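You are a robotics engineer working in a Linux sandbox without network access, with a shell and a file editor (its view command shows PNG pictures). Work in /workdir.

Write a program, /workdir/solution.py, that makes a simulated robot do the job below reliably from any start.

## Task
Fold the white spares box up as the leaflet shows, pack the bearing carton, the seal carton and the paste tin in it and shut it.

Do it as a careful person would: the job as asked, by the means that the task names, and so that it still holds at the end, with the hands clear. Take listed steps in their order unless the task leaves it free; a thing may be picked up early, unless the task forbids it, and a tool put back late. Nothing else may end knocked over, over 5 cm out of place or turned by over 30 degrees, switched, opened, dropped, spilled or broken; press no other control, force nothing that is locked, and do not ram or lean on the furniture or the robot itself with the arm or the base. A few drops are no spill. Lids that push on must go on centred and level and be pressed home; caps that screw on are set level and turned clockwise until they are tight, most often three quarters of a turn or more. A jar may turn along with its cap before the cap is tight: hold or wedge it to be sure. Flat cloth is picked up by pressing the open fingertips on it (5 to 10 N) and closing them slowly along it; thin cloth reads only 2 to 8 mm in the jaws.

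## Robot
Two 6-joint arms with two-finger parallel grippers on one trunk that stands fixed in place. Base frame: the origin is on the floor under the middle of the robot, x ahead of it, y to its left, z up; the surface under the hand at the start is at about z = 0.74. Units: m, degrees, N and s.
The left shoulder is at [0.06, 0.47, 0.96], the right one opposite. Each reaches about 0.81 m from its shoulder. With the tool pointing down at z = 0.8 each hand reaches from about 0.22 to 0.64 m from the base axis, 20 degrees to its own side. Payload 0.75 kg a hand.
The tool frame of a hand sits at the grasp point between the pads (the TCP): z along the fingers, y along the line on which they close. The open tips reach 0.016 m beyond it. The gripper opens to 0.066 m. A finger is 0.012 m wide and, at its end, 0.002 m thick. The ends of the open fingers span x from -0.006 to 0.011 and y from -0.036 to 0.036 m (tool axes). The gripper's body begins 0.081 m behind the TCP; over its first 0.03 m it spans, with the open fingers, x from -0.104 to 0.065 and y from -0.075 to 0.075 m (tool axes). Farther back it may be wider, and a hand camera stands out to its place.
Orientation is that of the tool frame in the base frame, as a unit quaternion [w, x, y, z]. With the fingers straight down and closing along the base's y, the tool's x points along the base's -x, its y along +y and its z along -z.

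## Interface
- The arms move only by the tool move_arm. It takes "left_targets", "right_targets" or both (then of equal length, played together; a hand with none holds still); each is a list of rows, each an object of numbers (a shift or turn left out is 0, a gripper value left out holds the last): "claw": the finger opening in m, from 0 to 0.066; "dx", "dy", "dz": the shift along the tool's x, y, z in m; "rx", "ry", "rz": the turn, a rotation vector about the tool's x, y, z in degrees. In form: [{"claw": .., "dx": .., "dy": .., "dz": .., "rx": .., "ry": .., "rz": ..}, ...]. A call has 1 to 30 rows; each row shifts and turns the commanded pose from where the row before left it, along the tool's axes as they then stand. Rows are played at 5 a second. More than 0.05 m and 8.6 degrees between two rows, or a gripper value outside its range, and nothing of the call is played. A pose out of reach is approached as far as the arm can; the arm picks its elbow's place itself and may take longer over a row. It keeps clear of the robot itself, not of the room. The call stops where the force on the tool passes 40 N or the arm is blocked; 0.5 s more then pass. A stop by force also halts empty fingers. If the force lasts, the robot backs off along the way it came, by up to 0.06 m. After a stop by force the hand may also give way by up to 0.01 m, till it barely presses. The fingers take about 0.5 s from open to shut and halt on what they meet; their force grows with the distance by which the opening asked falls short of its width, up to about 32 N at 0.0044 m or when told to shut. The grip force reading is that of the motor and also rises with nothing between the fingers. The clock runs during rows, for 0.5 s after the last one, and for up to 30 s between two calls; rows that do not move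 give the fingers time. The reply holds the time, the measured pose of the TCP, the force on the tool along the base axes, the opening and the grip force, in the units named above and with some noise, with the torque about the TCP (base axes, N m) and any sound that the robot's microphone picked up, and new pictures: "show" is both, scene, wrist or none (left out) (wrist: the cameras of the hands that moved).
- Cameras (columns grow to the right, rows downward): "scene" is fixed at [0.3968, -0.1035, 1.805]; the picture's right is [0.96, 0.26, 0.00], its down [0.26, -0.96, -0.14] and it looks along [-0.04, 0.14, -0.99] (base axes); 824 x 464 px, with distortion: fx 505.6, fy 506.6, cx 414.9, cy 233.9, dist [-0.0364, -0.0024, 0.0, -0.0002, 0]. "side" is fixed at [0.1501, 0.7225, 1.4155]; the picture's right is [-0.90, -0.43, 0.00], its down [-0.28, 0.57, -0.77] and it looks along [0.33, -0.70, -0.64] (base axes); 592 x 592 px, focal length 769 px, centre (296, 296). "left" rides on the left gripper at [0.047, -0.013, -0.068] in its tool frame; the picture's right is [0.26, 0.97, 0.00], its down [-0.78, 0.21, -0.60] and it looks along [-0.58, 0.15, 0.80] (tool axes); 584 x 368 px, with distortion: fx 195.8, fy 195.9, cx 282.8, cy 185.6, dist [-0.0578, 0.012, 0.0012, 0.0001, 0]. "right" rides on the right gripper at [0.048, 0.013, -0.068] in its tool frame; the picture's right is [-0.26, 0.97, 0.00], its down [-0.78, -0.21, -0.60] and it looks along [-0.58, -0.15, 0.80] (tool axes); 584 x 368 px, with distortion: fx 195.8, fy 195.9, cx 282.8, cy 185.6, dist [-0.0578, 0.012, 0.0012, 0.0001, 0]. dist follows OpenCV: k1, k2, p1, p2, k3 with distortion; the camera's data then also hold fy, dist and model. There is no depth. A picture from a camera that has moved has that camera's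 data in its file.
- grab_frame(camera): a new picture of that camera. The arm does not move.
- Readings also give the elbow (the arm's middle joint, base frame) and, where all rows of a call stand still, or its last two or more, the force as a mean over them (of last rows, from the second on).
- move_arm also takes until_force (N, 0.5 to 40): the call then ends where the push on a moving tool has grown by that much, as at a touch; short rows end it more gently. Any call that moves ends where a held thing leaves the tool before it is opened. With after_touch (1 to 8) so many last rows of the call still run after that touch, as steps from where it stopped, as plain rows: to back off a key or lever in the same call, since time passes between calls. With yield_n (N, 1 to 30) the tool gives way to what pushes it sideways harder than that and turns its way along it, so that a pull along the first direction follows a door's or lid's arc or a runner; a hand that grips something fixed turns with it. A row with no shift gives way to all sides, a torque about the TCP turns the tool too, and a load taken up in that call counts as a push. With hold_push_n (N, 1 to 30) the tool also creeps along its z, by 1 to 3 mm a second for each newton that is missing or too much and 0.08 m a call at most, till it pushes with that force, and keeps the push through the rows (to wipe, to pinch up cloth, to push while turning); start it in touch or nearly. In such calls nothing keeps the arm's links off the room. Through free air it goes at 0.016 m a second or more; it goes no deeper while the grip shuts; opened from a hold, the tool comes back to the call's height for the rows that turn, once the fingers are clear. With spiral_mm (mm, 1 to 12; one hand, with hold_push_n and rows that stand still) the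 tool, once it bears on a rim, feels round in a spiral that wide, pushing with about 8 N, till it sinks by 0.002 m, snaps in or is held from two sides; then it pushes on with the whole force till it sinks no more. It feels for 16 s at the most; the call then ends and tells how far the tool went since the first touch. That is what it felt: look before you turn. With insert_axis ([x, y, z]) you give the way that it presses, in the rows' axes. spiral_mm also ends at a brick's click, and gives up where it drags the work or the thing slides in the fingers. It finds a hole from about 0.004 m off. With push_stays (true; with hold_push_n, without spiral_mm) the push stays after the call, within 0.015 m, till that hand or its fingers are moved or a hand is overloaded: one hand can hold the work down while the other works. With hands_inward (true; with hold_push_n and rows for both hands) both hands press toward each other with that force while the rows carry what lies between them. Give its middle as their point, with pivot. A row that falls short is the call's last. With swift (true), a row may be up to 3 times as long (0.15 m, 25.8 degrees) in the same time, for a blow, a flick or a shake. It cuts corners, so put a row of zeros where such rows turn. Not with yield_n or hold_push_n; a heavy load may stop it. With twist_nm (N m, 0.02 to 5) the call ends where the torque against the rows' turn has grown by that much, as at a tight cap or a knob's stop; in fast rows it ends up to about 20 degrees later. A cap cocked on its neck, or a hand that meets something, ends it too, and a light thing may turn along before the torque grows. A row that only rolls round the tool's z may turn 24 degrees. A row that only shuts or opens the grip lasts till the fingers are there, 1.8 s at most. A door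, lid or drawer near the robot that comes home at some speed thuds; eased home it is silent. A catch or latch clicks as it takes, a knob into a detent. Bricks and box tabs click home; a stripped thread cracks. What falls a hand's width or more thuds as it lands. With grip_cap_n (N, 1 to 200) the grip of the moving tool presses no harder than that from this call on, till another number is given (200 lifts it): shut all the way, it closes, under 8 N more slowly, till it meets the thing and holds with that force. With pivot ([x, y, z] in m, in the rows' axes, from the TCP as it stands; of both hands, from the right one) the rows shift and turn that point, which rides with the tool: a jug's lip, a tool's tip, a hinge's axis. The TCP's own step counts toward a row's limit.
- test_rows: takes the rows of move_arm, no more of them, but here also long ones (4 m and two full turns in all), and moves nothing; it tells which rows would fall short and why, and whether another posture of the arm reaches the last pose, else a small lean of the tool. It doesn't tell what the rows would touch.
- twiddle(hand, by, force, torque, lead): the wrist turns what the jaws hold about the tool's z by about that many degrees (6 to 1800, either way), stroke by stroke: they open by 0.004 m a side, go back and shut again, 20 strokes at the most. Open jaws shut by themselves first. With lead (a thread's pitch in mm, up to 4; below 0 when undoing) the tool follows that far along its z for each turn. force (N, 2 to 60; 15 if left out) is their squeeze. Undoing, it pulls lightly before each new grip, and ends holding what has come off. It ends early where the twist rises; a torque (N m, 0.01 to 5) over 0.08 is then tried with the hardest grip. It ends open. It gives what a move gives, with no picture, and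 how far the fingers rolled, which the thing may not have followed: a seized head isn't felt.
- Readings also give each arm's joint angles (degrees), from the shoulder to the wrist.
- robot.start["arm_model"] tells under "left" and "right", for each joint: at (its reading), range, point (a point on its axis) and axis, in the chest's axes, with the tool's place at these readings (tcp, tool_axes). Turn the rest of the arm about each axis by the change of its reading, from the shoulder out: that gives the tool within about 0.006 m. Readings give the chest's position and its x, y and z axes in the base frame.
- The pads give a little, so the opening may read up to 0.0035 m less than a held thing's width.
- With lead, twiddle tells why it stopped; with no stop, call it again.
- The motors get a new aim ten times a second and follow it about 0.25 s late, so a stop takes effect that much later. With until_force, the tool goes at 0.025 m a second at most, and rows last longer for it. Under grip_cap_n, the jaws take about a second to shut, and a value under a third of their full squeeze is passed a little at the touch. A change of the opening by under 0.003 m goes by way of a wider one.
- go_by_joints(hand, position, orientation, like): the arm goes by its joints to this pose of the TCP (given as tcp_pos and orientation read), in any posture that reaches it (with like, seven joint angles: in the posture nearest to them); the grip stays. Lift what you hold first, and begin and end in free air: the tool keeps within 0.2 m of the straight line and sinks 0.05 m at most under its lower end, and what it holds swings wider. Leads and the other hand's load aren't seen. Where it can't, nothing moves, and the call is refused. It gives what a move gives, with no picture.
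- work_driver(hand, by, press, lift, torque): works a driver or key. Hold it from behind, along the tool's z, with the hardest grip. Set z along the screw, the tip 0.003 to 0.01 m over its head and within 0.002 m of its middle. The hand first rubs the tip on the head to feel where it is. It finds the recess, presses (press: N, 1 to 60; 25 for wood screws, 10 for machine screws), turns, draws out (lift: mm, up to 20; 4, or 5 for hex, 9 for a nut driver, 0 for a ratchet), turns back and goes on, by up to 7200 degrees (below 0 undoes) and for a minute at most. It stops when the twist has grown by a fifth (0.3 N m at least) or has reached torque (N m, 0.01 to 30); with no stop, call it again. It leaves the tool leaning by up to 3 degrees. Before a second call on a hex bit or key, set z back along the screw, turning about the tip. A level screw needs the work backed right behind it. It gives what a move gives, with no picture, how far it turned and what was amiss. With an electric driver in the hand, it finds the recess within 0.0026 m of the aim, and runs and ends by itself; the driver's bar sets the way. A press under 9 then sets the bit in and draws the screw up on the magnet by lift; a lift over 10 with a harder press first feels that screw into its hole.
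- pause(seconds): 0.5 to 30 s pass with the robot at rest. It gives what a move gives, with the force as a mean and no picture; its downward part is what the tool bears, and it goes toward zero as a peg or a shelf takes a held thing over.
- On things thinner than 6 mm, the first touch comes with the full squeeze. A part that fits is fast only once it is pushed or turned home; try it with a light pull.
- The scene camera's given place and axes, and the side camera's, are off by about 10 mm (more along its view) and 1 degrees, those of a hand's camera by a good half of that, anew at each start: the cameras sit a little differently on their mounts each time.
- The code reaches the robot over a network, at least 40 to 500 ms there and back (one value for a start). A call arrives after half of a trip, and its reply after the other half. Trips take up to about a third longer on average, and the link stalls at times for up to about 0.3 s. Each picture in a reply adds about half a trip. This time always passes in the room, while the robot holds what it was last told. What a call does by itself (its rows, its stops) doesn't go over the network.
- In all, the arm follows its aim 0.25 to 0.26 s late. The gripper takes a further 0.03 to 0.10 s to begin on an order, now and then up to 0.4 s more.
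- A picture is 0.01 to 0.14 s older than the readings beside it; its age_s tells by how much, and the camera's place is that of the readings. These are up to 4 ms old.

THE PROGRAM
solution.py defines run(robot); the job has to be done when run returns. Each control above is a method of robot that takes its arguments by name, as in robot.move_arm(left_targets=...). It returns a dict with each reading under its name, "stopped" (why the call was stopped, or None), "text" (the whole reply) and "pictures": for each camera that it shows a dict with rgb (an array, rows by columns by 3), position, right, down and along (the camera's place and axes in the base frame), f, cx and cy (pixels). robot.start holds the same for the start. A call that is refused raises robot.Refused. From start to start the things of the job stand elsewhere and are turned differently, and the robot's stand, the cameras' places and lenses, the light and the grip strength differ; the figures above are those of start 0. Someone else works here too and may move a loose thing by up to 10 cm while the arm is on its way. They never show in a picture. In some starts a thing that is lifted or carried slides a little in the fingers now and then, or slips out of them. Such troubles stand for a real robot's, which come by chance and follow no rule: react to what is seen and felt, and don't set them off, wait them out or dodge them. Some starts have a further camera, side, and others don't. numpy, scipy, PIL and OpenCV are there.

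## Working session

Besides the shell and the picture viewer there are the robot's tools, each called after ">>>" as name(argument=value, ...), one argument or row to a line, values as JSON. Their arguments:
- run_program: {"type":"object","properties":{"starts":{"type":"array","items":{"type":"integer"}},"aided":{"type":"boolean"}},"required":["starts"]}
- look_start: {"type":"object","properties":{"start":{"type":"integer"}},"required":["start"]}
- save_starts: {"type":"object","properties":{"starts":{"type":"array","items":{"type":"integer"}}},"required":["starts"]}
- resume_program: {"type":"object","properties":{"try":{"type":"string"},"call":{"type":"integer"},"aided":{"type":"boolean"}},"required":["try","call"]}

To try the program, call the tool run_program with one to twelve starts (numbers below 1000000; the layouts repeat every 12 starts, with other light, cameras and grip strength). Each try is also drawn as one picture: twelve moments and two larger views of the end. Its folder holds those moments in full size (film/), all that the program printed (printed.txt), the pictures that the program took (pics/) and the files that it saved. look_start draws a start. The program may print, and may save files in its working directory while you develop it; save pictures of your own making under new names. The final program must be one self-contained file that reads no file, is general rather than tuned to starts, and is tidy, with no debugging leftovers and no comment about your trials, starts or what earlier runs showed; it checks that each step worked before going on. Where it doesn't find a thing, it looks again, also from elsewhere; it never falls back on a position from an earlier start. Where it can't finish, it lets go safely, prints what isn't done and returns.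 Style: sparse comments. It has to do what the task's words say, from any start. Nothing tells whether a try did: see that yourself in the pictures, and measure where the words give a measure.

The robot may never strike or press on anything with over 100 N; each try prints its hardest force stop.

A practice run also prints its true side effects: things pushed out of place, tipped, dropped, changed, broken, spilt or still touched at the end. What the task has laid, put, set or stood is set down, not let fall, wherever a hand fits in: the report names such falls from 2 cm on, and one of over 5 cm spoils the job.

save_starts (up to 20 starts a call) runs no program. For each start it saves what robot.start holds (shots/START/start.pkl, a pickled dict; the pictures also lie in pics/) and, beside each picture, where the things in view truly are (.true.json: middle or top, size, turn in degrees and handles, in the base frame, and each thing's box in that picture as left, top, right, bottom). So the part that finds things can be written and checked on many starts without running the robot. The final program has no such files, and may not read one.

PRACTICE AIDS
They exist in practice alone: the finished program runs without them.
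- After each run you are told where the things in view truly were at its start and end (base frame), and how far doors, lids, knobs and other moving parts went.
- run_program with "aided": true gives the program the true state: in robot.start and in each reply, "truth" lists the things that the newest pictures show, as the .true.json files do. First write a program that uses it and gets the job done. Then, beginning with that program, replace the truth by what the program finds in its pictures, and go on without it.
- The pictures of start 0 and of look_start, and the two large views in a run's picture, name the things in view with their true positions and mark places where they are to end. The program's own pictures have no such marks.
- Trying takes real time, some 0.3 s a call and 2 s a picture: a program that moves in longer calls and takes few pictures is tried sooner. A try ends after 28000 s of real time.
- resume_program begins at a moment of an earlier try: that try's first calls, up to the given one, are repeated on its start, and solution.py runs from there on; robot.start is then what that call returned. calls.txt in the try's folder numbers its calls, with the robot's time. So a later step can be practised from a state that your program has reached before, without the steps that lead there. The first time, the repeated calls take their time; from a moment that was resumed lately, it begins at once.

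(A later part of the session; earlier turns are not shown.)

>>> run_program(
  starts=[60,61,62,63,64,65,66,67,68,69,70,71],
  aided=true,
)

```text
start 60: the program ran to its end; ended at 2054 s after 1023 calls; force stops 0; side effects: none; picture: runs/050_start60/film.png
truly, at the start (base frame, m): white spares box middle [0.364, -0.027, 0.741], turned 179.0 degrees; bearing carton middle [0.414, 0.277, 0.749], turned -27.0 degrees; white spares box inside top [0.364, -0.029, 0.743], turned 179.0 degrees; seal carton middle [0.561, 0.343, 0.749], turned -151.0 degrees; paste tin middle [0.335, 0.239, 0.749], turned -33.0 degrees; white spares box back wall middle [0.362, -0.134, 0.741], turned to -0.0 degrees (shut 90.0, open 0.0); white spares box right side middle [0.252, -0.025, 0.741], turned to 0.0 degrees (shut 90.0, open 0.0); white spares box right back ear middle [0.25, -0.131, 0.741], turned to 0.0 degrees (shut 90.0, open 0.0); white spares box left side middle [0.476, -0.029, 0.741], turned to 0.0 degrees (shut 90.0, open 0.0); white spares box front wall middle [0.366, 0.08, 0.741], turned to -0.0 degrees (shut 90.0, open 0.0); white spares box left back ear middle [0.474, -0.136, 0.741], turned to 0.0 degrees (shut 90.0, open 0.0); white spares box lid middle [0.36, -0.236, 0.741], turned to 0.0 degrees (shut 90.0, open 0.0); white spares box right front ear middle [0.254, 0.083, 0.741], turned to -0.0 degrees (shut 90.0, open 0.0); white spares box wall top middle [0.367, 0.109, 0.741], turned to -0.0 degrees (shut 90.0, open 0.0); white spares box left front ear middle [0.478, 0.078, 0.741], turned to -0.0 degrees (shut 90.0, open 0.0); white spares box right lid wing middle [0.258, -0.237, 0.741], turned to 0.0 degrees (shut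 90.0, open 0.0)
truly, at the end (base frame, m): white spares box middle [0.402, 0.016, 0.741], turned -177.0 degrees; bearing carton middle [0.44, 0.046, 0.752], turned -177.0 degrees; white spares box inside top [0.402, 0.014, 0.743], turned -177.0 degrees; seal carton middle [0.368, 0.035, 0.752], turned -177.0 degrees; paste tin middle [0.403, -0.016, 0.752], turned -120.0 degrees; bumper roller middle [0.305, -0.63, 0.749], turned -90.0 degrees; push cap middle [0.35, -0.555, 0.746], turned -90.0 degrees; axle spacer middle [0.305, -0.705, 0.744], turned -90.0 degrees; axle nut middle [0.395, -0.615, 0.747], turned -90.0 degrees; push cap middle [0.44, -0.555, 0.746], turned -90.0 degrees; sealed bearing middle [0.395, -0.69, 0.744], turned -90.0 degrees; small idler gear middle [0.315, -0.795, 0.746], turned -90.0 degrees
truly, parts that move: white spares box back wall turns from 90 (shut) to 0 (open) degrees: -0 at the start, -1.3 to 90.5 on the way, 89.9 at the end; white spares box right side turns from 90 (shut) to 0 (open) degrees: 0 at the start, 0 to 161.4 on the way, 89.6 at the end; white spares box right back ear turns from 90 (shut) to 0 (open) degrees: 0 at the start, -78.9 to 165.8 on the way, 90 at the end; white spares box left side turns from 90 (shut) to 0 (open) degrees: 0 at the start, 0 to 161.5 on the way, 89.5 at the end; white spares box front wall turns from 90 (shut) to 0 (open) degrees: -0 at the start, -5.4 to 90.6 on the way, 89.4 at the end; white spares box left back ear turns from 90 (shut) to 0 (open) degrees: 0 at the start, -78.9 to 167.1 on the way, 89.6 at the end; white spares box lid turns from 90 (shut) to 0 (open) degrees: 0 at the start, -0.4 to 92.6 on the way, 92.6 at the end; white spares box right front ear turns from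 90 (shut) to 0 (open) degrees: -0 at the start, -78.4 to 166.2 on the way, 89.6 at the end
DONE n=1023 t=2053 real=1330 cpu=99 Sn90 Sf90 Efn90 Eff90 Ebn90 Ebf90 F89 T88 I91 B90 L93 Wn90 Wf91 K88

start 61: the program ran to its end; ended at 1732 s after 939 calls; force stops 1, the hardest at 40 N; side effects: none; picture: runs/050_start61/film.png
truly, at the start (base frame, m): white spares box middle [0.471, -0.048, 0.741], turned 180.0 degrees; bearing carton middle [0.398, 0.26, 0.749], turned -40.0 degrees; white spares box inside top [0.471, -0.05, 0.743], turned 180.0 degrees; seal carton middle [0.528, 0.232, 0.749], turned -94.0 degrees; paste tin middle [0.629, 0.236, 0.749], turned 45.0 degrees; white spares box right side middle [0.359, -0.047, 0.741], turned to 0.0 degrees (shut 90.0, open 0.0); white spares box right back ear middle [0.358, -0.154, 0.741], turned to 0.0 degrees (shut 90.0, open 0.0); white spares box right front ear middle [0.36, 0.06, 0.741], turned to -0.0 degrees (shut 90.0, open 0.0); white spares box back wall middle [0.47, -0.155, 0.741], turned to -0.0 degrees (shut 90.0, open 0.0); white spares box front wall middle [0.472, 0.059, 0.741], turned to -0.0 degrees (shut 90.0, open 0.0); white spares box inner wall middle [0.472, 0.116, 0.741], turned to -0.0 degrees (shut 90.0, open 0.0); white spares box wall top middle [0.472, 0.088, 0.741], turned to -0.0 degrees (shut 90.0, open 0.0); white spares box right lid wing middle [0.368, -0.26, 0.741], turned to 0.0 degrees (shut 90.0, open 0.0); white spares box left side middle [0.583, -0.049, 0.741], turned to 0.0 degrees (shut 90.0, open 0.0); white spares box lid middle [0.469, -0.257, 0.741], turned to 0.0 degrees (shut 90.0, open 0.0); white spares box left back ear middle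 [0.582, -0.156, 0.741], turned to 0.0 degrees (shut 90.0, open 0.0)
truly, at the end (base frame, m): white spares box middle [0.412, 0.016, 0.741], turned -177.0 degrees; bearing carton middle [0.447, 0.04, 0.752], turned -177.0 degrees; white spares box inside top [0.412, 0.014, 0.743], turned -177.0 degrees; seal carton middle [0.377, 0.028, 0.752], turned -177.0 degrees; paste tin middle [0.414, -0.02, 0.752], turned 17.0 degrees; push cap middle [0.4, -0.555, 0.746], turned -90.0 degrees; bumper roller middle [0.355, -0.63, 0.749], turned -90.0 degrees; push cap middle [0.49, -0.555, 0.746], turned -90.0 degrees; axle nut middle [0.445, -0.615, 0.747], turned -90.0 degrees; axle spacer middle [0.355, -0.705, 0.744], turned -90.0 degrees; sealed bearing middle [0.445, -0.69, 0.744], turned -90.0 degrees; drive wheel middle [0.56, -0.65, 0.761], turned -90.0 degrees; white spares box wall top middle [0.407, 0.094, 0.793], turned to 89.2 degrees (shut 90.0, open 0.0); white spares box right front ear middle [0.35, 0.091, 0.767], turned to 89.6 degrees (shut 90.0, open 0.0); white spares box front wall middle [0.407, 0.097, 0.767], turned to 89.4 degrees (shut 90.0, open 0.0); white spares box inner wall middle [0.408, 0.09, 0.767], turned to 90.0 degrees (shut 90.0, open 0.0)
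truly, parts that move: white spares box right side turns from 90 (shut) to 0 (open) degrees: 0 at the start, 0 to 161.2 on the way, 89.5 at the end; white spares box right back ear turns from 90 (shut) to 0 (open) degrees: 0 at the start, -78.3 to 166.1 on the way, 89.8 at the end; white spares box right front ear turns from 90 (shut) to 0 (open) degrees: -0 at the start, -78.3 to 164 on the way, 89.6 at the end; white spares box back wall turns from 90 (shut) to 0 (open) degrees: -0 at the start, -1.3 to 90.5 on the way, 90.2 at the end; white spares box front wall turns from 90 (shut) to 0 (open) degrees: -0 at the start, -8.6 to 90.5 on the way, 89.4 at the end; white spares box inner wall turns from 90 (shut) to 0 (open) degrees: -0 at the start, -0 to 109.5 on the way, 90 at the end; white spares box wall top turns from 90 (shut) to 0 (open) degrees: -0 at the start, -0.4 to 90.3 on the way, 89.2 at the end; white spares box right lid wing turns from 90 (shut) to 0 (open) degrees: 0 at the start, 0 to 165.1 on the way, 91.2 at the end
DONE n=939 t=1732 real=1182 cpu=92 Sn90 Sf90 Efn90 Eff90 Ebn90 Ebf90 F89 T89 I90 B90 L92 Wn91 Wf92 K88

start 62: the program ran to its end; ended at 1931 s after 1077 calls; force stops 1, the hardest at 40 N; side effects: none; picture: runs/050_start62/film.png
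truly, at the start (base frame, m): white spares box middle [0.374, -0.029, 0.741], turned -174.0 degrees; bearing carton middle [0.389, 0.273, 0.749], turned 165.0 degrees; white spares box inside top [0.374, -0.031, 0.743], turned -174.0 degrees; seal carton middle [0.638, 0.282, 0.749], turned 22.0 degrees; paste tin middle [0.286, 0.217, 0.749], turned -175.0 degrees; white spares box right side middle [0.262, -0.04, 0.741], turned to 0.0 degrees (shut 90.0, open 0.0); white spares box front wall middle [0.363, 0.077, 0.741], turned to -0.0 degrees (shut 90.0, open 0.0); white spares box back wall middle [0.385, -0.136, 0.741], turned to -0.0 degrees (shut 90.0, open 0.0); white spares box wall top middle [0.36, 0.106, 0.741], turned to -0.0 degrees (shut 90.0, open 0.0); white spares box left side middle [0.485, -0.018, 0.741], turned to 0.0 degrees (shut 90.0, open 0.0); white spares box right front ear middle [0.252, 0.067, 0.741], turned to -0.0 degrees (shut 90.0, open 0.0); white spares box inner wall middle [0.358, 0.135, 0.741], turned to -0.0 degrees (shut 90.0, open 0.0); white spares box right back ear middle [0.273, -0.147, 0.741], turned to 0.0 degrees (shut 90.0, open 0.0); white spares box left front ear middle [0.475, 0.089, 0.741], turned to -0.0 degrees (shut 90.0, open 0.0); white spares box left back ear middle [0.496, -0.124, 0.741], turned to 0.0 degrees (shut 90.0, open 0.0); white spares box lid middle [0.395, -0.238, 0.741], turned to 0.0 degrees (shut 90.0, open 0.0)
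truly, at the end (base frame, m): white spares box middle [0.411, 0.007, 0.741], turned -178.0 degrees; bearing carton middle [0.451, 0.031, 0.752], turned 2.0 degrees; white spares box inside top [0.411, 0.005, 0.743], turned -178.0 degrees; seal carton middle [0.371, 0.027, 0.752], turned 1.0 degrees; paste tin middle [0.413, -0.025, 0.752], turned -53.0 degrees; push cap middle [0.35, -0.555, 0.746], turned -90.0 degrees; push cap middle [0.44, -0.555, 0.746], turned -90.0 degrees; axle nut middle [0.395, -0.615, 0.747], turned -90.0 degrees; bumper roller middle [0.305, -0.63, 0.749], turned -90.0 degrees; sealed bearing middle [0.395, -0.69, 0.744], turned -90.0 degrees; drive wheel middle [0.51, -0.65, 0.761], turned -90.0 degrees; axle spacer middle [0.305, -0.705, 0.744], turned -90.0 degrees; white spares box wall top middle [0.408, 0.085, 0.793], turned to 83.5 degrees (shut 90.0, open 0.0); white spares box right front ear middle [0.351, 0.084, 0.767], turned to 89.6 degrees (shut 90.0, open 0.0); small idler gear middle [0.315, -0.795, 0.746], turned -90.0 degrees; white spares box front wall middle [0.408, 0.089, 0.767], turned to 89.5 degrees (shut 90.0, open 0.0)
truly, parts that move: white spares box right side turns from 90 (shut) to 0 (open) degrees: 0 at the start, 0 to 160.6 on the way, 89.5 at the end; white spares box front wall turns from 90 (shut) to 0 (open) degrees: -0 at the start, -6 to 90.6 on the way, 89.5 at the end; white spares box back wall turns from 90 (shut) to 0 (open) degrees: -0 at the start, -2.5 to 90.5 on the way, 90.2 at the end; white spares box wall top turns from 90 (shut) to 0 (open) degrees: -0 at the start, -0.5 to 85.7 on the way, 83.5 at the end; white spares box left side turns from 90 (shut) to 0 (open) degrees: 0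 at the start, 0 to 162.1 on the way, 89.6 at the end; white spares box right front ear turns from 90 (shut) to 0 (open) degrees: -0 at the start, -75.6 to 166.4 on the way, 89.6 at the end; white spares box inner wall turns from 90 (shut) to 0 (open) degrees: -0 at the start, -0.1 to 130.4 on the way, 95.7 at the end; white spares box right back ear turns from 90 (shut) to 0 (open) degrees: 0 at the start, -75.5 to 165.4 on the way, 89.7 at the end
DONE n=1077 t=1930 real=1309 cpu=98 Sn90 Sf90 Efn90 Eff90 Ebn90 Ebf90 F90 T84 I96 B90 L92 Wn93 Wf91 K88

start 63: the program ran to its end; ended at 2089 s after 1089 calls; force stops 2, the hardest at 40 N; side effects: none; picture: runs/050_start63/film.png
truly, at the start (base frame, m): white spares box middle [0.447, -0.062, 0.741], turned 164.0 degrees; bearing carton middle [0.562, 0.274, 0.749], turned 118.0 degrees; white spares box inside top [0.446, -0.064, 0.743], turned 164.0 degrees; seal carton middle [0.468, 0.205, 0.749], turned 175.0 degrees; paste tin middle [0.324, 0.279, 0.749], turned 82.0 degrees; white spares box right back ear middle [0.309, -0.133, 0.741], turned to 0.0 degrees (shut 90.0, open 0.0); white spares box right side middle [0.339, -0.031, 0.741], turned to 0.0 degrees (shut 90.0, open 0.0); white spares box back wall middle [0.416, -0.165, 0.741], turned to -0.0 degrees (shut 90.0, open 0.0); white spares box right lid wing middle [0.289, -0.237, 0.741], turned to 0.0 degrees (shut 90.0, open 0.0); white spares box right front ear middle [0.37, 0.073, 0.741], turned to -0.0 degrees (shut 90.0, open 0.0); white spares box lid middle [0.387, -0.263, 0.741], turned to 0.0 degrees (shut 90.0, open 0.0); white spares box front wall middle [0.477, 0.041, 0.741], turned to -0.0 degrees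 (shut 90.0, open 0.0); white spares box left back ear middle [0.524, -0.196, 0.741], turned to 0.0 degrees (shut 90.0, open 0.0); white spares box left side middle [0.554, -0.094, 0.741], turned to 0.0 degrees (shut 90.0, open 0.0); white spares box wall top middle [0.485, 0.068, 0.741], turned to -0.0 degrees (shut 90.0, open 0.0); white spares box inner wall middle [0.493, 0.096, 0.741], turned to -0.0 degrees (shut 90.0, open 0.0)
truly, at the end (base frame, m): white spares box middle [0.399, 0.011, 0.741], turned -177.0 degrees; bearing carton middle [0.436, 0.035, 0.752], turned -177.0 degrees; white spares box inside top [0.399, 0.009, 0.743], turned -177.0 degrees; seal carton middle [0.36, 0.028, 0.752], turned -177.0 degrees; paste tin middle [0.4, -0.023, 0.752], turned -36.0 degrees; push cap middle [0.4, -0.505, 0.746], turned -90.0 degrees; bumper roller middle [0.355, -0.58, 0.749], turned -90.0 degrees; axle nut middle [0.445, -0.565, 0.747], turned -90.0 degrees; push cap middle [0.49, -0.505, 0.746], turned -90.0 degrees; axle spacer middle [0.355, -0.655, 0.744], turned -90.0 degrees; sealed bearing middle [0.445, -0.64, 0.744], turned -90.0 degrees; drive wheel middle [0.56, -0.6, 0.761], turned -90.0 degrees; small idler gear middle [0.365, -0.745, 0.746], turned -90.0 degrees; white spares box wall top middle [0.395, 0.089, 0.793], turned to 87.1 degrees (shut 90.0, open 0.0); white spares box front wall middle [0.395, 0.093, 0.767], turned to 89.4 degrees (shut 90.0, open 0.0); white spares box right front ear middle [0.338, 0.087, 0.767], turned to 89.6 degrees (shut 90.0, open 0.0)
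truly, parts that move: white spares box right back ear turns from 90 (shut) to 0 (open) degrees: 0 at the start, -78.9 to 166.6 on the way, 90.1 at the end; white spares box right side turns from 90 (shut) to 0 (open) degrees: 0 at the start, 0 to 162.1 on the way, 89.6 at the end; white spares box back wall turns from 90 (shut) to 0 (open) degrees: -0 at the start, -1.3 to 90.5 on the way, 89.8 at the end; white spares box right lid wing turns from 90 (shut) to 0 (open) degrees: 0 at the start, 0 to 163.6 on the way, 90.7 at the end; white spares box right front ear turns from 90 (shut) to 0 (open) degrees: -0 at the start, -78.9 to 165.2 on the way, 89.6 at the end; white spares box lid turns from 90 (shut) to 0 (open) degrees: 0 at the start, -0.3 to 92.6 on the way, 92.6 at the end; white spares box front wall turns from 90 (shut) to 0 (open) degrees: -0 at the start, -3.3 to 90.5 on the way, 89.4 at the end; white spares box left back ear turns from 90 (shut) to 0 (open) degrees: 0 at the start, -78.4 to 165.7 on the way, 89.6 at the end
DONE n=1089 t=2088 real=1462 cpu=135 Sn90 Sf90 Efn90 Eff90 Ebn90 Ebf90 F89 T87 I92 B90 L93 Wn91 Wf94 K88

start 64: the program ran to its end; ended at 1890 s after 960 calls; force stops 1, the hardest at 40 N; side effects: none; picture: runs/050_start64/film.png
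truly, at the start (base frame, m): white spares box middle [0.407, -0.038, 0.741], turned -168.0 degrees; bearing carton middle [0.426, 0.224, 0.749], turned -112.0 degrees; white spares box inside top [0.408, -0.04, 0.743], turned -168.0 degrees; seal carton middle [0.584, 0.336, 0.749], turned 152.0 degrees; paste tin middle [0.33, 0.27, 0.749], turned -89.0 degrees; white spares box right side middle [0.297, -0.061, 0.741], turned to 0.0 degrees (shut 90.0, open 0.0); white spares box right front ear middle [0.276, 0.044, 0.741], turned to -0.0 degrees (shut 90.0, open 0.0); white spares box right back ear middle [0.319, -0.165, 0.741], turned to 0.0 degrees (shut 90.0, open 0.0); white spares box front wall middle [0.385, 0.067, 0.741], turned to -0.0 degrees (shut 90.0, open 0.0); white spares box back wall middle [0.429, -0.143, 0.741], turned to -0.0 degrees (shut 90.0, open 0.0); white spares box wall top middle [0.379, 0.095, 0.741], turned to -0.0 degrees (shut 90.0, open 0.0); white spares box inner wall middle [0.374, 0.123, 0.741], turned to -0.0 degrees (shut 90.0, open 0.0); white spares box right lid wing middle [0.351, -0.267, 0.741], turned to 0.0 degrees (shut 90.0, open 0.0); white spares box left side middle [0.517, -0.015, 0.741], turned to 0.0 degrees (shut 90.0, open 0.0); white spares box lid middle [0.45, -0.243, 0.741], turned to 0.0 degrees (shut 90.0, open 0.0); white spares box left front ear middle [0.495, 0.09, 0.741], turned to -0.0 degrees (shut 90.0, open 0.0)
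truly, at the end (base frame, m): white spares box middle [0.404, -0.006, 0.741], turned -180.0 degrees; bearing carton middle [0.436, 0.015, 0.752], turned -89.0 degrees; white spares box inside top [0.404, -0.007, 0.743], turned -180.0 degrees; seal carton middle [0.365, 0.009, 0.752], turned -179.0 degrees; paste tin middle [0.405, -0.042, 0.752], turned 149.0 degrees; push cap middle [0.4, -0.555, 0.746], turned -90.0 degrees; bumper roller middle [0.355, -0.63, 0.749], turned -90.0 degrees; push cap middle [0.49, -0.555, 0.746], turned -90.0 degrees; axle nut middle [0.445, -0.615, 0.747], turned -90.0 degrees; axle spacer middle [0.355, -0.705, 0.744], turned -90.0 degrees; sealed bearing middle [0.445, -0.69, 0.744], turned -90.0 degrees; drive wheel middle [0.56, -0.65, 0.761], turned -90.0 degrees; white spares box right back ear middle [0.346, -0.084, 0.767], turned to 90.8 degrees (shut 90.0, open 0.0); white spares box wall top middle [0.403, 0.073, 0.793], turned to 81.5 degrees (shut 90.0, open 0.0); white spares box back wall middle [0.404, -0.088, 0.767], turned to 87.7 degrees (shut 90.0, open 0.0)
truly, parts that move: white spares box right side turns from 90 (shut) to 0 (open) degrees: 0 at the start, 0 to 161.4 on the way, 90 at the end; white spares box right front ear turns from 90 (shut) to 0 (open) degrees: -0 at the start, -74.3 to 165.6 on the way, 89.6 at the end; white spares box right back ear turns from 90 (shut) to 0 (open) degrees: 0 at the start, -78.9 to 167.5 on the way, 90.8 at the end; white spares box front wall turns from 90 (shut) to 0 (open) degrees: -0 at the start, -3.8 to 90.6 on the way, 89.5 at the end; white spares box back wall turns from 90 (shut) to 0 (open) degrees: -0 at the start, -1.6 to 90.6 on the way, 87.7 at the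 end; white spares box wall top turns from 90 (shut) to 0 (open) degrees: -0 at the start, -0.5 to 90.7 on the way, 81.5 at the end; white spares box inner wall turns from 90 (shut) to 0 (open) degrees: -0 at the start, -0 to 109.2 on the way, 97.7 at the end; white spares box right lid wing turns from 90 (shut) to 0 (open) degrees: 0 at the start, 0 to 165.4 on the way, 91.1 at the end
DONE n=960 t=1889 real=1238 cpu=94 Sn90 Sf90 Efn90 Eff90 Ebn91 Ebf90 F90 T82 I98 B88 L94 Wn91 Wf91 K86

start 65: the program ran to its end; ended at 1904 s after 1024 calls; force stops 0; side effects: none; picture: runs/050_start65/film.png
truly, at the start (base frame, m): white spares box middle [0.406, 0.002, 0.741], turned -156.0 degrees; bearing carton middle [0.323, 0.289, 0.749], turned -151.0 degrees; white spares box inside top [0.407, 0.001, 0.743], turned -156.0 degrees; seal carton middle [0.601, 0.276, 0.749], turned -10.0 degrees; paste tin middle [0.501, 0.266, 0.749], turned -122.0 degrees; white spares box right side middle [0.303, -0.043, 0.741], turned to 0.0 degrees (shut 90.0, open 0.0); white spares box right front ear middle [0.26, 0.056, 0.741], turned to -0.0 degrees (shut 90.0, open 0.0); white spares box right back ear middle [0.346, -0.14, 0.741], turned to 0.0 degrees (shut 90.0, open 0.0); white spares box front wall middle [0.363, 0.101, 0.741], turned to -0.0 degrees (shut 90.0, open 0.0); white spares box back wall middle [0.449, -0.096, 0.741], turned to -0.0 degrees (shut 90.0, open 0.0); white spares box wall top middle [0.352, 0.127, 0.741], turned to -0.0 degrees (shut 90.0, open 0.0); white spares box inner wall middle [0.34, 0.153, 0.741], turned to -0.0 degrees (shut 90.0, open 0.0); white spares box right lid wing middle [0.398, -0.233, 0.741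], turned to 0.0 degrees (shut 90.0, open 0.0); white spares box left front ear middle [0.466, 0.146, 0.741], turned to -0.0 degrees (shut 90.0, open 0.0); white spares box left side middle [0.509, 0.047, 0.741], turned to 0.0 degrees (shut 90.0, open 0.0); white spares box lid middle [0.49, -0.19, 0.741], turned to 0.0 degrees (shut 90.0, open 0.0)
truly, at the end (base frame, m): white spares box middle [0.402, 0.02, 0.741], turned -178.0 degrees; bearing carton middle [0.436, 0.045, 0.752], turned -178.0 degrees; white spares box inside top [0.402, 0.018, 0.743], turned -178.0 degrees; seal carton middle [0.363, 0.039, 0.752], turned 2.0 degrees; paste tin middle [0.403, -0.013, 0.752], turned 179.0 degrees; push cap middle [0.4, -0.505, 0.746], turned -90.0 degrees; bumper roller middle [0.355, -0.58, 0.749], turned -90.0 degrees; axle nut middle [0.445, -0.565, 0.747], turned -90.0 degrees; push cap middle [0.49, -0.505, 0.746], turned -90.0 degrees; axle spacer middle [0.355, -0.655, 0.744], turned -90.0 degrees; sealed bearing middle [0.445, -0.64, 0.744], turned -90.0 degrees; drive wheel middle [0.56, -0.6, 0.761], turned -90.0 degrees; small idler gear middle [0.365, -0.745, 0.746], turned -90.0 degrees; white spares box wall top middle [0.399, 0.098, 0.793], turned to 82.5 degrees (shut 90.0, open 0.0); white spares box front wall middle [0.399, 0.101, 0.767], turned to 89.5 degrees (shut 90.0, open 0.0); white spares box right front ear middle [0.342, 0.096, 0.767], turned to 89.6 degrees (shut 90.0, open 0.0)
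truly, parts that move: white spares box right side turns from 90 (shut) to 0 (open) degrees: 0 at the start, 0 to 162 on the way, 89.5 at the end; white spares box right front ear turns from 90 (shut) to 0 (open) degrees: -0 at the start, -78.9 to 166.1 on the way, 89.6 at the end; white spares box right back ear turns from 90 (shut) to 0 (open) degrees: 0 at the start, -78.9 to 165.9 on the way, 89.6 at the end; white spares box front wall turns from 90 (shut) to 0 (open) degrees: -0 at the start, -3.1 to 90.5 on the way, 89.5 at the end; white spares box back wall turns from 90 (shut) to 0 (open) degrees: -0 at the start, -1.3 to 90.5 on the way, 89.6 at the end; white spares box wall top turns from 90 (shut) to 0 (open) degrees: -0 at the start, -0.5 to 95.7 on the way, 82.5 at the end; white spares box inner wall turns from 90 (shut) to 0 (open) degrees: -0 at the start, -0 to 101.8 on the way, 96.6 at the end; white spares box right lid wing turns from 90 (shut) to 0 (open) degrees: 0 at the start, 0 to 167.6 on the way, 96.1 at the end
DONE n=1024 t=1903 real=1259 cpu=92 Sn90 Sf90 Efn90 Eff90 Ebn90 Ebf90 F90 T82 I97 B90 L93 Wn96 Wf90 K87

start 66: the program ran to its end; ended at 2015 s after 1071 calls; force stops 1, the hardest at 40 N; side effects: none; picture: runs/050_start66/film.png
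truly, at the start (base frame, m): white spares box middle [0.383, -0.05, 0.741], turned -168.0 degrees; bearing carton middle [0.432, 0.352, 0.749], turned 94.0 degrees; white spares box inside top [0.383, -0.052, 0.743], turned -168.0 degrees; seal carton middle [0.556, 0.231, 0.749], turned -24.0 degrees; paste tin middle [0.382, 0.265, 0.749], turned -14.0 degrees; white spares box right side middle [0.273, -0.074, 0.741], turned to 0.0 degrees (shut 90.0, open 0.0); white spares box back wall middle [0.406, -0.155, 0.741], turned to -0.0 degrees (shut 90.0, open 0.0); white spares box front wall middle [0.36, 0.055, 0.741], turned to -0.0 degrees (shut 90.0, open 0.0); white spares box right back ear middle [0.296, -0.178, 0.741], turned to 0.0 degrees (shut 90.0, open 0.0); white spares box right front ear middle [0.25, 0.031, 0.741], turned to -0.0 degrees (shut 90.0, open 0.0); white spares box wall top middle [0.354, 0.083, 0.741], turned to -0.0 degrees (shut 90.0, open 0.0); white spares box left side middle [0.492, -0.026, 0.741], turned to 0.0 degrees (shut 90.0, open 0.0); white spares box inner wall middle [0.348, 0.111, 0.741], turned to -0.0 degrees (shut 90.0, open 0.0); white spares box left back ear middle [0.515, -0.13, 0.741], turned to 0.0 degrees (shut 90.0, open 0.0); white spares box left front ear middle [0.469, 0.079, 0.741], turned to -0.0 degrees (shut 90.0, open 0.0); white spares box lid middle [0.428, -0.254, 0.741], turned to 0.0 degrees (shut 90.0, open 0.0)
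truly, at the end (base frame, m): white spares box middle [0.415, 0.005, 0.741], turned -177.0 degrees; bearing carton middle [0.453, 0.03, 0.752], turned -178.0 degrees; white spares box inside top [0.416, 0.003, 0.743], turned -177.0 degrees; seal carton middle [0.373, 0.019, 0.752], turned 3.0 degrees; paste tin middle [0.417, -0.031, 0.752], turned -131.0 degrees; push cap middle [0.35, -0.555, 0.746], turned -90.0 degrees; push cap middle [0.44, -0.555, 0.746], turned -90.0 degrees; axle nut middle [0.395, -0.615, 0.747], turned -90.0 degrees; bumper roller middle [0.305, -0.63, 0.749], turned -90.0 degrees; sealed bearing middle [0.395, -0.69, 0.744], turned -90.0 degrees; drive wheel middle [0.51, -0.65, 0.761], turned -90.0 degrees; axle spacer middle [0.305, -0.705, 0.744], turned -90.0 degrees; white spares box wall top middle [0.411, 0.084, 0.793], turned to 86.2 degrees (shut 90.0, open 0.0)
truly, parts that move: white spares box right side turns from 90 (shut) to 0 (open) degrees: 0 at the start, 0 to 161.8 on the way, 90.1 at the end; white spares box back wall turns from 90 (shut) to 0 (open) degrees: -0 at the start, -1.3 to 90.5 on the way, 87.7 at the end; white spares box front wall turns from 90 (shut) to 0 (open) degrees: -0 at the start, -4.4 to 90.6 on the way, 89.5 at the end; white spares box right back ear turns from 90 (shut) to 0 (open) degrees: 0 at the start, -78.9 to 165.5 on the way, 90 at the end; white spares box right front ear turns from 90 (shut) to 0 (open) degrees: -0 at the start, -78.9 to 164.6 on the way, 89.6 at the end; white spares box wall top turns from 90 (shut) to 0 (open) degrees: -0 at the start, -0.4 to 88.9 on the way, 86.2 at the end; white spares box left side turns from 90 (shut) to 0 (open) degrees: 0 at the start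, 0 to 159.9 on the way, 90 at the end; white spares box inner wall turns from 90 (shut) to 0 (open) degrees: -0 at the start, -0 to 136.8 on the way, 93 at the end
DONE n=1071 t=2014 real=1320 cpu=106 Sn90 Sf90 Efn90 Eff90 Ebn90 Ebf90 F90 T86 I93 B88 L94 Wn96 Wf100 K86

start 67: the program ran to its end; ended at 2138 s after 1038 calls; force stops 0; side effects: none; picture: runs/050_start67/film.png
truly, at the start (base frame, m): white spares box middle [0.36, -0.042, 0.741], turned -151.0 degrees; bearing carton middle [0.335, 0.283, 0.749], turned 103.0 degrees; white spares box inside top [0.361, -0.043, 0.743], turned -151.0 degrees; seal carton middle [0.437, 0.229, 0.749], turned -161.0 degrees; paste tin middle [0.528, 0.245, 0.749], turned 68.0 degrees; white spares box right side middle [0.262, -0.097, 0.741], turned to 0.0 degrees (shut 90.0, open 0.0); white spares box front wall middle [0.307, 0.052, 0.741], turned to -0.0 degrees (shut 90.0, open 0.0); white spares box back wall middle [0.412, -0.135, 0.741], turned to -0.0 degrees (shut 90.0, open 0.0); white spares box left side middle [0.457, 0.013, 0.741], turned to 0.0 degrees (shut 90.0, open 0.0); white spares box wall top middle [0.293, 0.077, 0.741], turned to -0.0 degrees (shut 90.0, open 0.0); white spares box right front ear middle [0.209, -0.003, 0.741], turned to -0.0 degrees (shut 90.0, open 0.0); white spares box right back ear middle [0.315, -0.19, 0.741], turned to 0.0 degrees (shut 90.0, open 0.0); white spares box left front ear middle [0.405, 0.107, 0.741], turned to -0.0 degrees (shut 90.0, open 0.0); white spares box inner wall middle [0.279, 0.102, 0.741], turned to -0.0 degrees (shut 90.0, open 0.0); white spares box left back ear middle [0.51, -0.08, 0.741], turned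 to 0.0 degrees (shut 90.0, open 0.0); white spares box lid middle [0.462, -0.224, 0.741], turned to 0.0 degrees (shut 90.0, open 0.0)
truly, at the end (base frame, m): white spares box middle [0.408, 0.017, 0.741], turned -179.0 degrees; bearing carton middle [0.448, 0.04, 0.752], turned 1.0 degrees; white spares box inside top [0.408, 0.016, 0.743], turned -179.0 degrees; seal carton middle [0.373, 0.033, 0.752], turned -180.0 degrees; paste tin middle [0.411, -0.018, 0.752], turned -21.0 degrees; push cap middle [0.3, -0.555, 0.746], turned -90.0 degrees; push cap middle [0.39, -0.555, 0.746], turned -90.0 degrees; axle nut middle [0.345, -0.615, 0.747], turned -90.0 degrees; bumper roller middle [0.255, -0.63, 0.749], turned -90.0 degrees; drive wheel middle [0.46, -0.65, 0.761], turned -90.0 degrees; sealed bearing middle [0.345, -0.69, 0.744], turned -90.0 degrees; axle spacer middle [0.255, -0.705, 0.744], turned -90.0 degrees; white spares box wall top middle [0.407, 0.096, 0.793], turned to 89.5 degrees (shut 90.0, open 0.0); white spares box right front ear middle [0.35, 0.095, 0.767], turned to 89.6 degrees (shut 90.0, open 0.0); white spares box front wall middle [0.407, 0.099, 0.767], turned to 89.4 degrees (shut 90.0, open 0.0); white spares box inner wall middle [0.407, 0.092, 0.767], turned to 89.7 degrees (shut 90.0, open 0.0)
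truly, parts that move: white spares box right side turns from 90 (shut) to 0 (open) degrees: 0 at the start, 0 to 162 on the way, 90.1 at the end; white spares box front wall turns from 90 (shut) to 0 (open) degrees: -0 at the start, -1.8 to 90.6 on the way, 89.4 at the end; white spares box back wall turns from 90 (shut) to 0 (open) degrees: -0 at the start, -0.8 to 90.5 on the way, 87.8 at the end; white spares box left side turns from 90 (shut) to 0 (open) degrees: 0 at the start, 0 to 161.1 on the way, 89.7 at the end; white spares box wall top turns from 90 (shut) to 0 (open) degrees: -0 at the start, -0.5 to 90.6 on the way, 89.5 at the end; white spares box right front ear turns from 90 (shut) to 0 (open) degrees: -0 at the start, -78.9 to 164.5 on the way, 89.6 at the end; white spares box right back ear turns from 90 (shut) to 0 (open) degrees: 0 at the start, -78.9 to 165 on the way, 90.6 at the end; white spares box left front ear turns from 90 (shut) to 0 (open) degrees: -0 at the start, -78.4 to 164.9 on the way, 89.6 at the end
DONE n=1038 t=2137 real=1386 cpu=99 Sn90 Sf90 Efn90 Eff90 Ebn91 Ebf90 F89 T90 I90 B88 L95 Wn92 Wf94 K85

start 68: the program ran to its end; ended at 2459 s after 1299 calls; force stops 1, the hardest at 40 N; side effects: none; picture: runs/050_start68/film.png
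truly, at the start (base frame, m): white spares box middle [0.392, -0.271, 0.741], turned 146.0 degrees; bearing carton middle [0.469, 0.014, 0.749], turned -126.0 degrees; white spares box inside top [0.391, -0.273, 0.743], turned 146.0 degrees; seal carton middle [0.519, -0.046, 0.749], turned -6.0 degrees; paste tin middle [0.382, -0.023, 0.749], turned 176.0 degrees; box leaflet middle [0.504, -0.549, 0.873], turned -131.0 degrees; white spares box left back ear middle [0.425, -0.422, 0.741], turned to 0.0 degrees (shut 90.0, open 0.0); white spares box back wall middle [0.332, -0.36, 0.741], turned to -0.0 degrees (shut 90.0, open 0.0); white spares box left side middle [0.485, -0.334, 0.741], turned to 0.0 degrees (shut 90.0, open 0.0); white spares box left lid wing middle [0.358, -0.504, 0.741], turned to 0.0 degrees (shut 90.0, open 0.0); white spares box lid middle [0.275, -0.445, 0.741], turned to 0.0 degrees (shut 90.0, open 0.0); white spares box right back ear middle [0.24, -0.297, 0.741], turned to 0.0 degrees (shut 90.0, open 0.0); white spares box left front ear middle [0.545, -0.245, 0.741], turned to -0.0 degrees (shut 90.0, open 0.0); white spares box right side middle [0.299, -0.209, 0.741], turned to 0.0 degrees (shut 90.0, open 0.0); white spares box front wall middle [0.452, -0.182, 0.741], turned to -0.0 degrees (shut 90.0, open 0.0); white spares box right lid wing middle [0.189, -0.391, 0.741], turned to 0.0 degrees (shut 90.0, open 0.0)
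truly, at the end (base frame, m): white spares box middle [0.419, -0.117, 0.741], turned 170.0 degrees; bearing carton middle [0.458, -0.098, 0.752], turned 169.0 degrees; white spares box inside top [0.419, -0.118, 0.743], turned 170.0 degrees; seal carton middle [0.389, -0.091, 0.752], turned -10.0 degrees; paste tin middle [0.413, -0.149, 0.752], turned -107.0 degrees; box leaflet middle [0.507, -0.551, 0.873], turned -131.0 degrees; white spares box back wall middle [0.405, -0.197, 0.767], turned to 88.8 degrees (shut 90.0, open 0.0); white spares box right back ear middle [0.348, -0.183, 0.767], turned to 91.0 degrees (shut 90.0, open 0.0); white spares box left back ear middle [0.463, -0.204, 0.767], turned to 90.5 degrees (shut 90.0, open 0.0); white spares box lid middle [0.418, -0.123, 0.789], turned to 93.6 degrees (shut 90.0, open 0.0); white spares box right lid wing middle [0.339, -0.106, 0.769], turned to 92.5 degrees (shut 90.0, open 0.0); white spares box right side middle [0.334, -0.101, 0.767], turned to 89.6 degrees (shut 90.0, open 0.0); white spares box left lid wing middle [0.498, -0.134, 0.769], turned to 93.6 degrees (shut 90.0, open 0.0); white spares box left side middle [0.505, -0.132, 0.767], turned to 89.6 degrees (shut 90.0, open 0.0)
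truly, parts that move: white spares box left back ear turns from 90 (shut) to 0 (open) degrees: 0 at the start, -75.9 to 166 on the way, 90.5 at the end; white spares box back wall turns from 90 (shut) to 0 (open) degrees: -0 at the start, -1.4 to 90.5 on the way, 88.8 at the end; white spares box left side turns from 90 (shut) to 0 (open) degrees: 0 at the start, 0 to 160.6 on the way, 89.6 at the end; white spares box left lid wing turns from 90 (shut) to 0 (open) degrees: 0 at the start, 0 to 168.8 on the way, 93.6 at the end; white spares box lid turns from 90 (shut) to 0 (open) degrees: 0 at the start, -0.4 to 93.6 on the way, 93.6 at the end; white spares box right back ear turns from 90 (shut) to 0 (open) degrees: 0 at the start, -71.8 to 165.7 on the way, 91 at the end; white spares box left front ear turns from 90 (shut) to 0 (open) degrees: -0 at the start, -75.9 to 165.5 on the way, 89.6 at the end; white spares box right side turns from 90 (shut) to 0 (open) degrees: 0 at the start, 0 to 159 on the way, 89.6 at the end
DONE n=1299 t=2458 real=1602 cpu=141 Sn90 Sf90 Efn90 Eff90 Ebn91 Ebf90 F89 T89 I90 B89 L94 Wn92 Wf94 K86

start 69: the program ran to its end; ended at 1857 s after 970 calls; force stops 0; side effects: none; picture: runs/050_start69/film.png
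truly, at the start (base frame, m): white spares box middle [0.334, -0.004, 0.741], turned 174.0 degrees; bearing carton middle [0.38, 0.36, 0.749], turned 2.0 degrees; white spares box inside top [0.334, -0.005, 0.743], turned 174.0 degrees; seal carton middle [0.482, 0.276, 0.749], turned 4.0 degrees; paste tin middle [0.482, 0.361, 0.749], turned 12.0 degrees; white spares box right side middle [0.223, 0.008, 0.741], turned to 0.0 degrees (shut 90.0, open 0.0); white spares box front wall middle [0.345, 0.103, 0.741], turned to -0.0 degrees (shut 90.0, open 0.0); white spares box right front ear middle [0.234, 0.115, 0.741], turned to -0.0 degrees (shut 90.0, open 0.0); white spares box wall top middle [0.348, 0.132, 0.741], turned to -0.0 degrees (shut 90.0, open 0.0); white spares box back wall middle [0.323, -0.11, 0.741], turned to -0.0 degrees (shut 90.0, open 0.0); white spares box right back ear middle [0.211, -0.098, 0.741], turned to 0.0 degrees (shut 90.0, open 0.0); white spares box inner wall middle [0.351, 0.16, 0.741], turned to -0.0 degrees (shut 90.0, open 0.0); white spares box left side middle [0.446, -0.016, 0.741], turned to 0.0 degrees (shut 90.0, open 0.0); white spares box left front ear middle [0.457, 0.091, 0.741], turned to -0.0 degrees (shut 90.0, open 0.0); white spares box left back ear middle [0.434, -0.122, 0.741], turned to 0.0 degrees (shut 90.0, open 0.0); white spares box lid middle [0.312, -0.212, 0.741], turned to 0.0 degrees (shut 90.0, open 0.0)
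truly, at the end (base frame, m): white spares box middle [0.414, 0.01, 0.741], turned -178.0 degrees; bearing carton middle [0.451, 0.034, 0.752], turned -177.0 degrees; white spares box inside top [0.414, 0.009, 0.743], turned -178.0 degrees; seal carton middle [0.377, 0.023, 0.752], turned 3.0 degrees; paste tin middle [0.418, -0.026, 0.752], turned -76.0 degrees; push cap middle [0.3, -0.505, 0.746], turned -90.0 degrees; push cap middle [0.39, -0.505, 0.746], turned -90.0 degrees; axle nut middle [0.345, -0.565, 0.747], turned -90.0 degrees; bumper roller middle [0.255, -0.58, 0.749], turned -90.0 degrees; drive wheel middle [0.46, -0.6, 0.761], turned -90.0 degrees; sealed bearing middle [0.345, -0.64, 0.744], turned -90.0 degrees; axle spacer middle [0.255, -0.655, 0.744], turned -90.0 degrees; small idler gear middle [0.265, -0.745, 0.746], turned -90.0 degrees; white spares box wall top middle [0.411, 0.089, 0.793], turned to 86.5 degrees (shut 90.0, open 0.0); white spares box right front ear middle [0.354, 0.086, 0.767], turned to 89.6 degrees (shut 90.0, open 0.0); white spares box front wall middle [0.411, 0.092, 0.767], turned to 89.4 degrees (shut 90.0, open 0.0)
truly, parts that move: white spares box right side turns from 90 (shut) to 0 (open) degrees: 0 at the start, 0 to 161.3 on the way, 89.6 at the end; white spares box front wall turns from 90 (shut) to 0 (open) degrees: -0 at the start, -5.6 to 90.6 on the way, 89.4 at the end; white spares box right front ear turns from 90 (shut) to 0 (open) degrees: -0 at the start, -78.4 to 165.2 on the way, 89.6 at the end; white spares box wall top turns from 90 (shut) to 0 (open) degrees: -0 at the start, -0.4 to 89.2 on the way, 86.5 at the end; white spares box back wall turns from 90 (shut) to 0 (open) degrees: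 -0 at the start, -1.4 to 90.5 on the way, 88.6 at the end; white spares box right back ear turns from 90 (shut) to 0 (open) degrees: 0 at the start, -78.4 to 166.4 on the way, 89.5 at the end; white spares box inner wall turns from 90 (shut) to 0 (open) degrees: -0 at the start, -0 to 134.7 on the way, 92.7 at the end; white spares box left side turns from 90 (shut) to 0 (open) degrees: 0 at the start, 0 to 161.1 on the way, 89.6 at the end
DONE n=970 t=1857 real=1259 cpu=95 Sn90 Sf90 Efn90 Eff90 Ebn90 Ebf90 F89 T86 I93 B89 L94 Wn94 Wf94 K86

start 70: the program ran to its end; ended at 2212 s after 1084 calls; force stops 1, the hardest at 40 N; side effects: none; picture: runs/050_start70/film.png
truly, at the start (base frame, m): white spares box middle [0.377, -0.061, 0.741], turned -162.0 degrees; bearing carton middle [0.528, 0.226, 0.749], turned 9.0 degrees; white spares box inside top [0.377, -0.062, 0.743], turned -162.0 degrees; seal carton middle [0.35, 0.303, 0.749], turned 5.0 degrees; paste tin middle [0.31, 0.231, 0.749], turned 60.0 degrees; white spares box front wall middle [0.343, 0.041, 0.741], turned to -0.0 degrees (shut 90.0, open 0.0); white spares box wall top middle [0.334, 0.069, 0.741], turned to -0.0 degrees (shut 90.0, open 0.0); white spares box right side middle [0.27, -0.096, 0.741], turned to 0.0 degrees (shut 90.0, open 0.0); white spares box inner wall middle [0.325, 0.096, 0.741], turned to -0.0 degrees (shut 90.0, open 0.0); white spares box right front ear middle [0.237, 0.006, 0.741], turned to -0.0 degrees (shut 90.0, open 0.0); white spares box left side middle [0.483, -0.026, 0.741], turned to 0.0 degrees (shut 90.0, open 0.0); white spares box left front ear middle [0.45, 0.076, 0.741], turned to -0.0 degrees (shut 90.0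, open 0.0); white spares box back wall middle [0.41, -0.163, 0.741], turned to -0.0 degrees (shut 90.0, open 0.0); white spares box right back ear middle [0.303, -0.197, 0.741], turned to 0.0 degrees (shut 90.0, open 0.0); white spares box left back ear middle [0.516, -0.128, 0.741], turned to 0.0 degrees (shut 90.0, open 0.0); white spares box lid middle [0.442, -0.26, 0.741], turned to 0.0 degrees (shut 90.0, open 0.0)
truly, at the end (base frame, m): white spares box middle [0.409, 0.014, 0.741], turned -178.0 degrees; bearing carton middle [0.446, 0.037, 0.752], turned 1.0 degrees; white spares box inside top [0.409, 0.012, 0.743], turned -178.0 degrees; seal carton middle [0.375, 0.033, 0.752], turned 2.0 degrees; paste tin middle [0.409, -0.022, 0.752], turned -63.0 degrees; push cap middle [0.35, -0.555, 0.746], turned -90.0 degrees; push cap middle [0.44, -0.555, 0.746], turned -90.0 degrees; axle nut middle [0.395, -0.615, 0.747], turned -90.0 degrees; bumper roller middle [0.305, -0.63, 0.749], turned -90.0 degrees; sealed bearing middle [0.395, -0.69, 0.744], turned -90.0 degrees; drive wheel middle [0.51, -0.65, 0.761], turned -90.0 degrees; axle spacer middle [0.305, -0.705, 0.744], turned -90.0 degrees; white spares box wall top middle [0.406, 0.092, 0.793], turned to 84.9 degrees (shut 90.0, open 0.0); white spares box right front ear middle [0.349, 0.09, 0.767], turned to 89.6 degrees (shut 90.0, open 0.0); white spares box front wall middle [0.406, 0.095, 0.767], turned to 89.5 degrees (shut 90.0, open 0.0); small idler gear middle [0.315, -0.795, 0.746], turned -90.0 degrees
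truly, parts that move: white spares box front wall turns from 90 (shut) to 0 (open) degrees: -0 at the start, -4.7 to 90.6 on the way, 89.5 at the end; white spares box wall top turns from 90 (shut) to 0 (open) degrees: -0 at the start, -0.4 to 87 on the way, 84.9 at the end; white spares box right side turns from 90 (shut) to 0 (open) degrees: 0 at the start, 0 to 161.7 on the way, 89.9 at the end; white spares box inner wall turns from 90 (shut) to 0 (open) degrees: -0 at the start, -0.1 to 122.1 on the way, 94.3 at the end; white spares box right front ear turns from 90 (shut) to 0 (open) degrees: -0 at the start, -78.9 to 165.1 on the way, 89.6 at the end; white spares box left side turns from 90 (shut) to 0 (open) degrees: 0 at the start, 0 to 162 on the way, 90.4 at the end; white spares box left front ear turns from 90 (shut) to 0 (open) degrees: -0 at the start, -78.9 to 163.1 on the way, 89.6 at the end; white spares box back wall turns from 90 (shut) to 0 (open) degrees: -0 at the start, -1.3 to 90.5 on the way, 87.6 at the end
DONE n=1084 t=2212 real=1443 cpu=105 Sn90 Sf90 Efn90 Eff90 Ebn90 Ebf90 F90 T85 I94 B88 L93 Wn97 Wf93 K87

start 71: the program ran to its end; ended at 2325 s after 1193 calls; force stops 1, the hardest at 40 N; side effects: none; picture: runs/050_start71/film.png
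truly, at the start (base frame, m): white spares box middle [0.415, -0.267, 0.741], turned 136.0 degrees; bearing carton middle [0.502, 0.026, 0.749], turned -152.0 degrees; white spares box inside top [0.414, -0.268, 0.743], turned 136.0 degrees; seal carton middle [0.371, -0.051, 0.749], turned -148.0 degrees; paste tin middle [0.639, -0.154, 0.749], turned 106.0 degrees; white spares box back wall middle [0.34, -0.343, 0.741], turned to -0.0 degrees (shut 90.0, open 0.0); white spares box left side middle [0.495, -0.345, 0.741], turned to 0.0 degrees (shut 90.0, open 0.0); white spares box left back ear middle [0.42, -0.421, 0.741], turned to 0.0 degrees (shut 90.0, open 0.0); white spares box front wall middle [0.49, -0.19, 0.741], turned to -0.0 degrees (shut 90.0, open 0.0); white spares box right side middle [0.335, -0.188, 0.741], turned to 0.0 degrees (shut 90.0, open 0.0); white spares box right front ear middle [0.41, -0.112, 0.741], turned to -0.0 degrees (shut 90.0, open 0.0); white spares box right back ear middle [0.26, -0.265, 0.741], turned to 0.0 degrees (shut 90.0, open 0.0); white spares box left front ear middle [0.57, -0.269, 0.741], turned to -0.0 degrees (shut 90.0, open 0.0); box leaflet middle [0.644, -0.479, 0.873], turned -117.0 degrees; white spares box wall top middle [0.51, -0.17, 0.741], turned to -0.0 degrees (shut 90.0, open 0.0); white spares box lid middle [0.268, -0.416, 0.741], turned to 0.0 degrees (shut 90.0, open 0.0)
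truly, at the end (base frame, m): white spares box middle [0.431, -0.096, 0.741], turned 171.0 degrees; bearing carton middle [0.473, -0.084, 0.752], turned 171.0 degrees; white spares box inside top [0.43, -0.098, 0.743], turned 171.0 degrees; seal carton middle [0.397, -0.074, 0.752], turned 171.0 degrees; paste tin middle [0.427, -0.131, 0.752], turned -23.0 degrees; box leaflet middle [0.644, -0.479, 0.873], turned -117.0 degrees; white spares box back wall middle [0.418, -0.178, 0.767], turned to 88.1 degrees (shut 90.0, open 0.0); white spares box right back ear middle [0.362, -0.164, 0.766], turned to 90.0 degrees (shut 90.0, open 0.0); white spares box left back ear middle [0.476, -0.183, 0.767], turned to 89.5 degrees (shut 90.0, open 0.0); white spares box lid middle [0.43, -0.103, 0.789], turned to 94.3 degrees (shut 90.0, open 0.0); white spares box right lid wing middle [0.35, -0.088, 0.769], turned to 92.8 degrees (shut 90.0, open 0.0); white spares box right side middle [0.346, -0.083, 0.767], turned to 91.4 degrees (shut 90.0, open 0.0)
truly, parts that move: white spares box back wall turns from 90 (shut) to 0 (open) degrees: -0 at the start, -1.4 to 90.5 on the way, 88.1 at the end; white spares box left side turns from 90 (shut) to 0 (open) degrees: 0 at the start, 0 to 161 on the way, 89.6 at the end; white spares box left back ear turns from 90 (shut) to 0 (open) degrees: 0 at the start, -77.7 to 164.7 on the way, 89.5 at the end; white spares box front wall turns from 90 (shut) to 0 (open) degrees: -0 at the start, -6.7 to 90.7 on the way, 89.5 at the end; white spares box right side turns from 90 (shut) to 0 (open) degrees: 0 at the start, 0 to 157.6 on the way, 91.4 at the end; white spares box right front ear turns from 90 (shut) to 0 (open) degrees: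 -0 at the start, -59.8 to 165.7 on the way, 89.6 at the end; white spares box right back ear turns from 90 (shut) to 0 (open) degrees: 0 at the start, -67.2 to 164.5 on the way, 90 at the end; white spares box left front ear turns from 90 (shut) to 0 (open) degrees: -0 at the start, -77.8 to 164.9 on the way, 89.6 at the end
DONE n=1193 t=2324 real=1567 cpu=128 Sn91 Sf90 Efn90 Eff90 Ebn90 Ebf90 F90 T86 I93 B88 L94 Wn93 Wf90 K86
```

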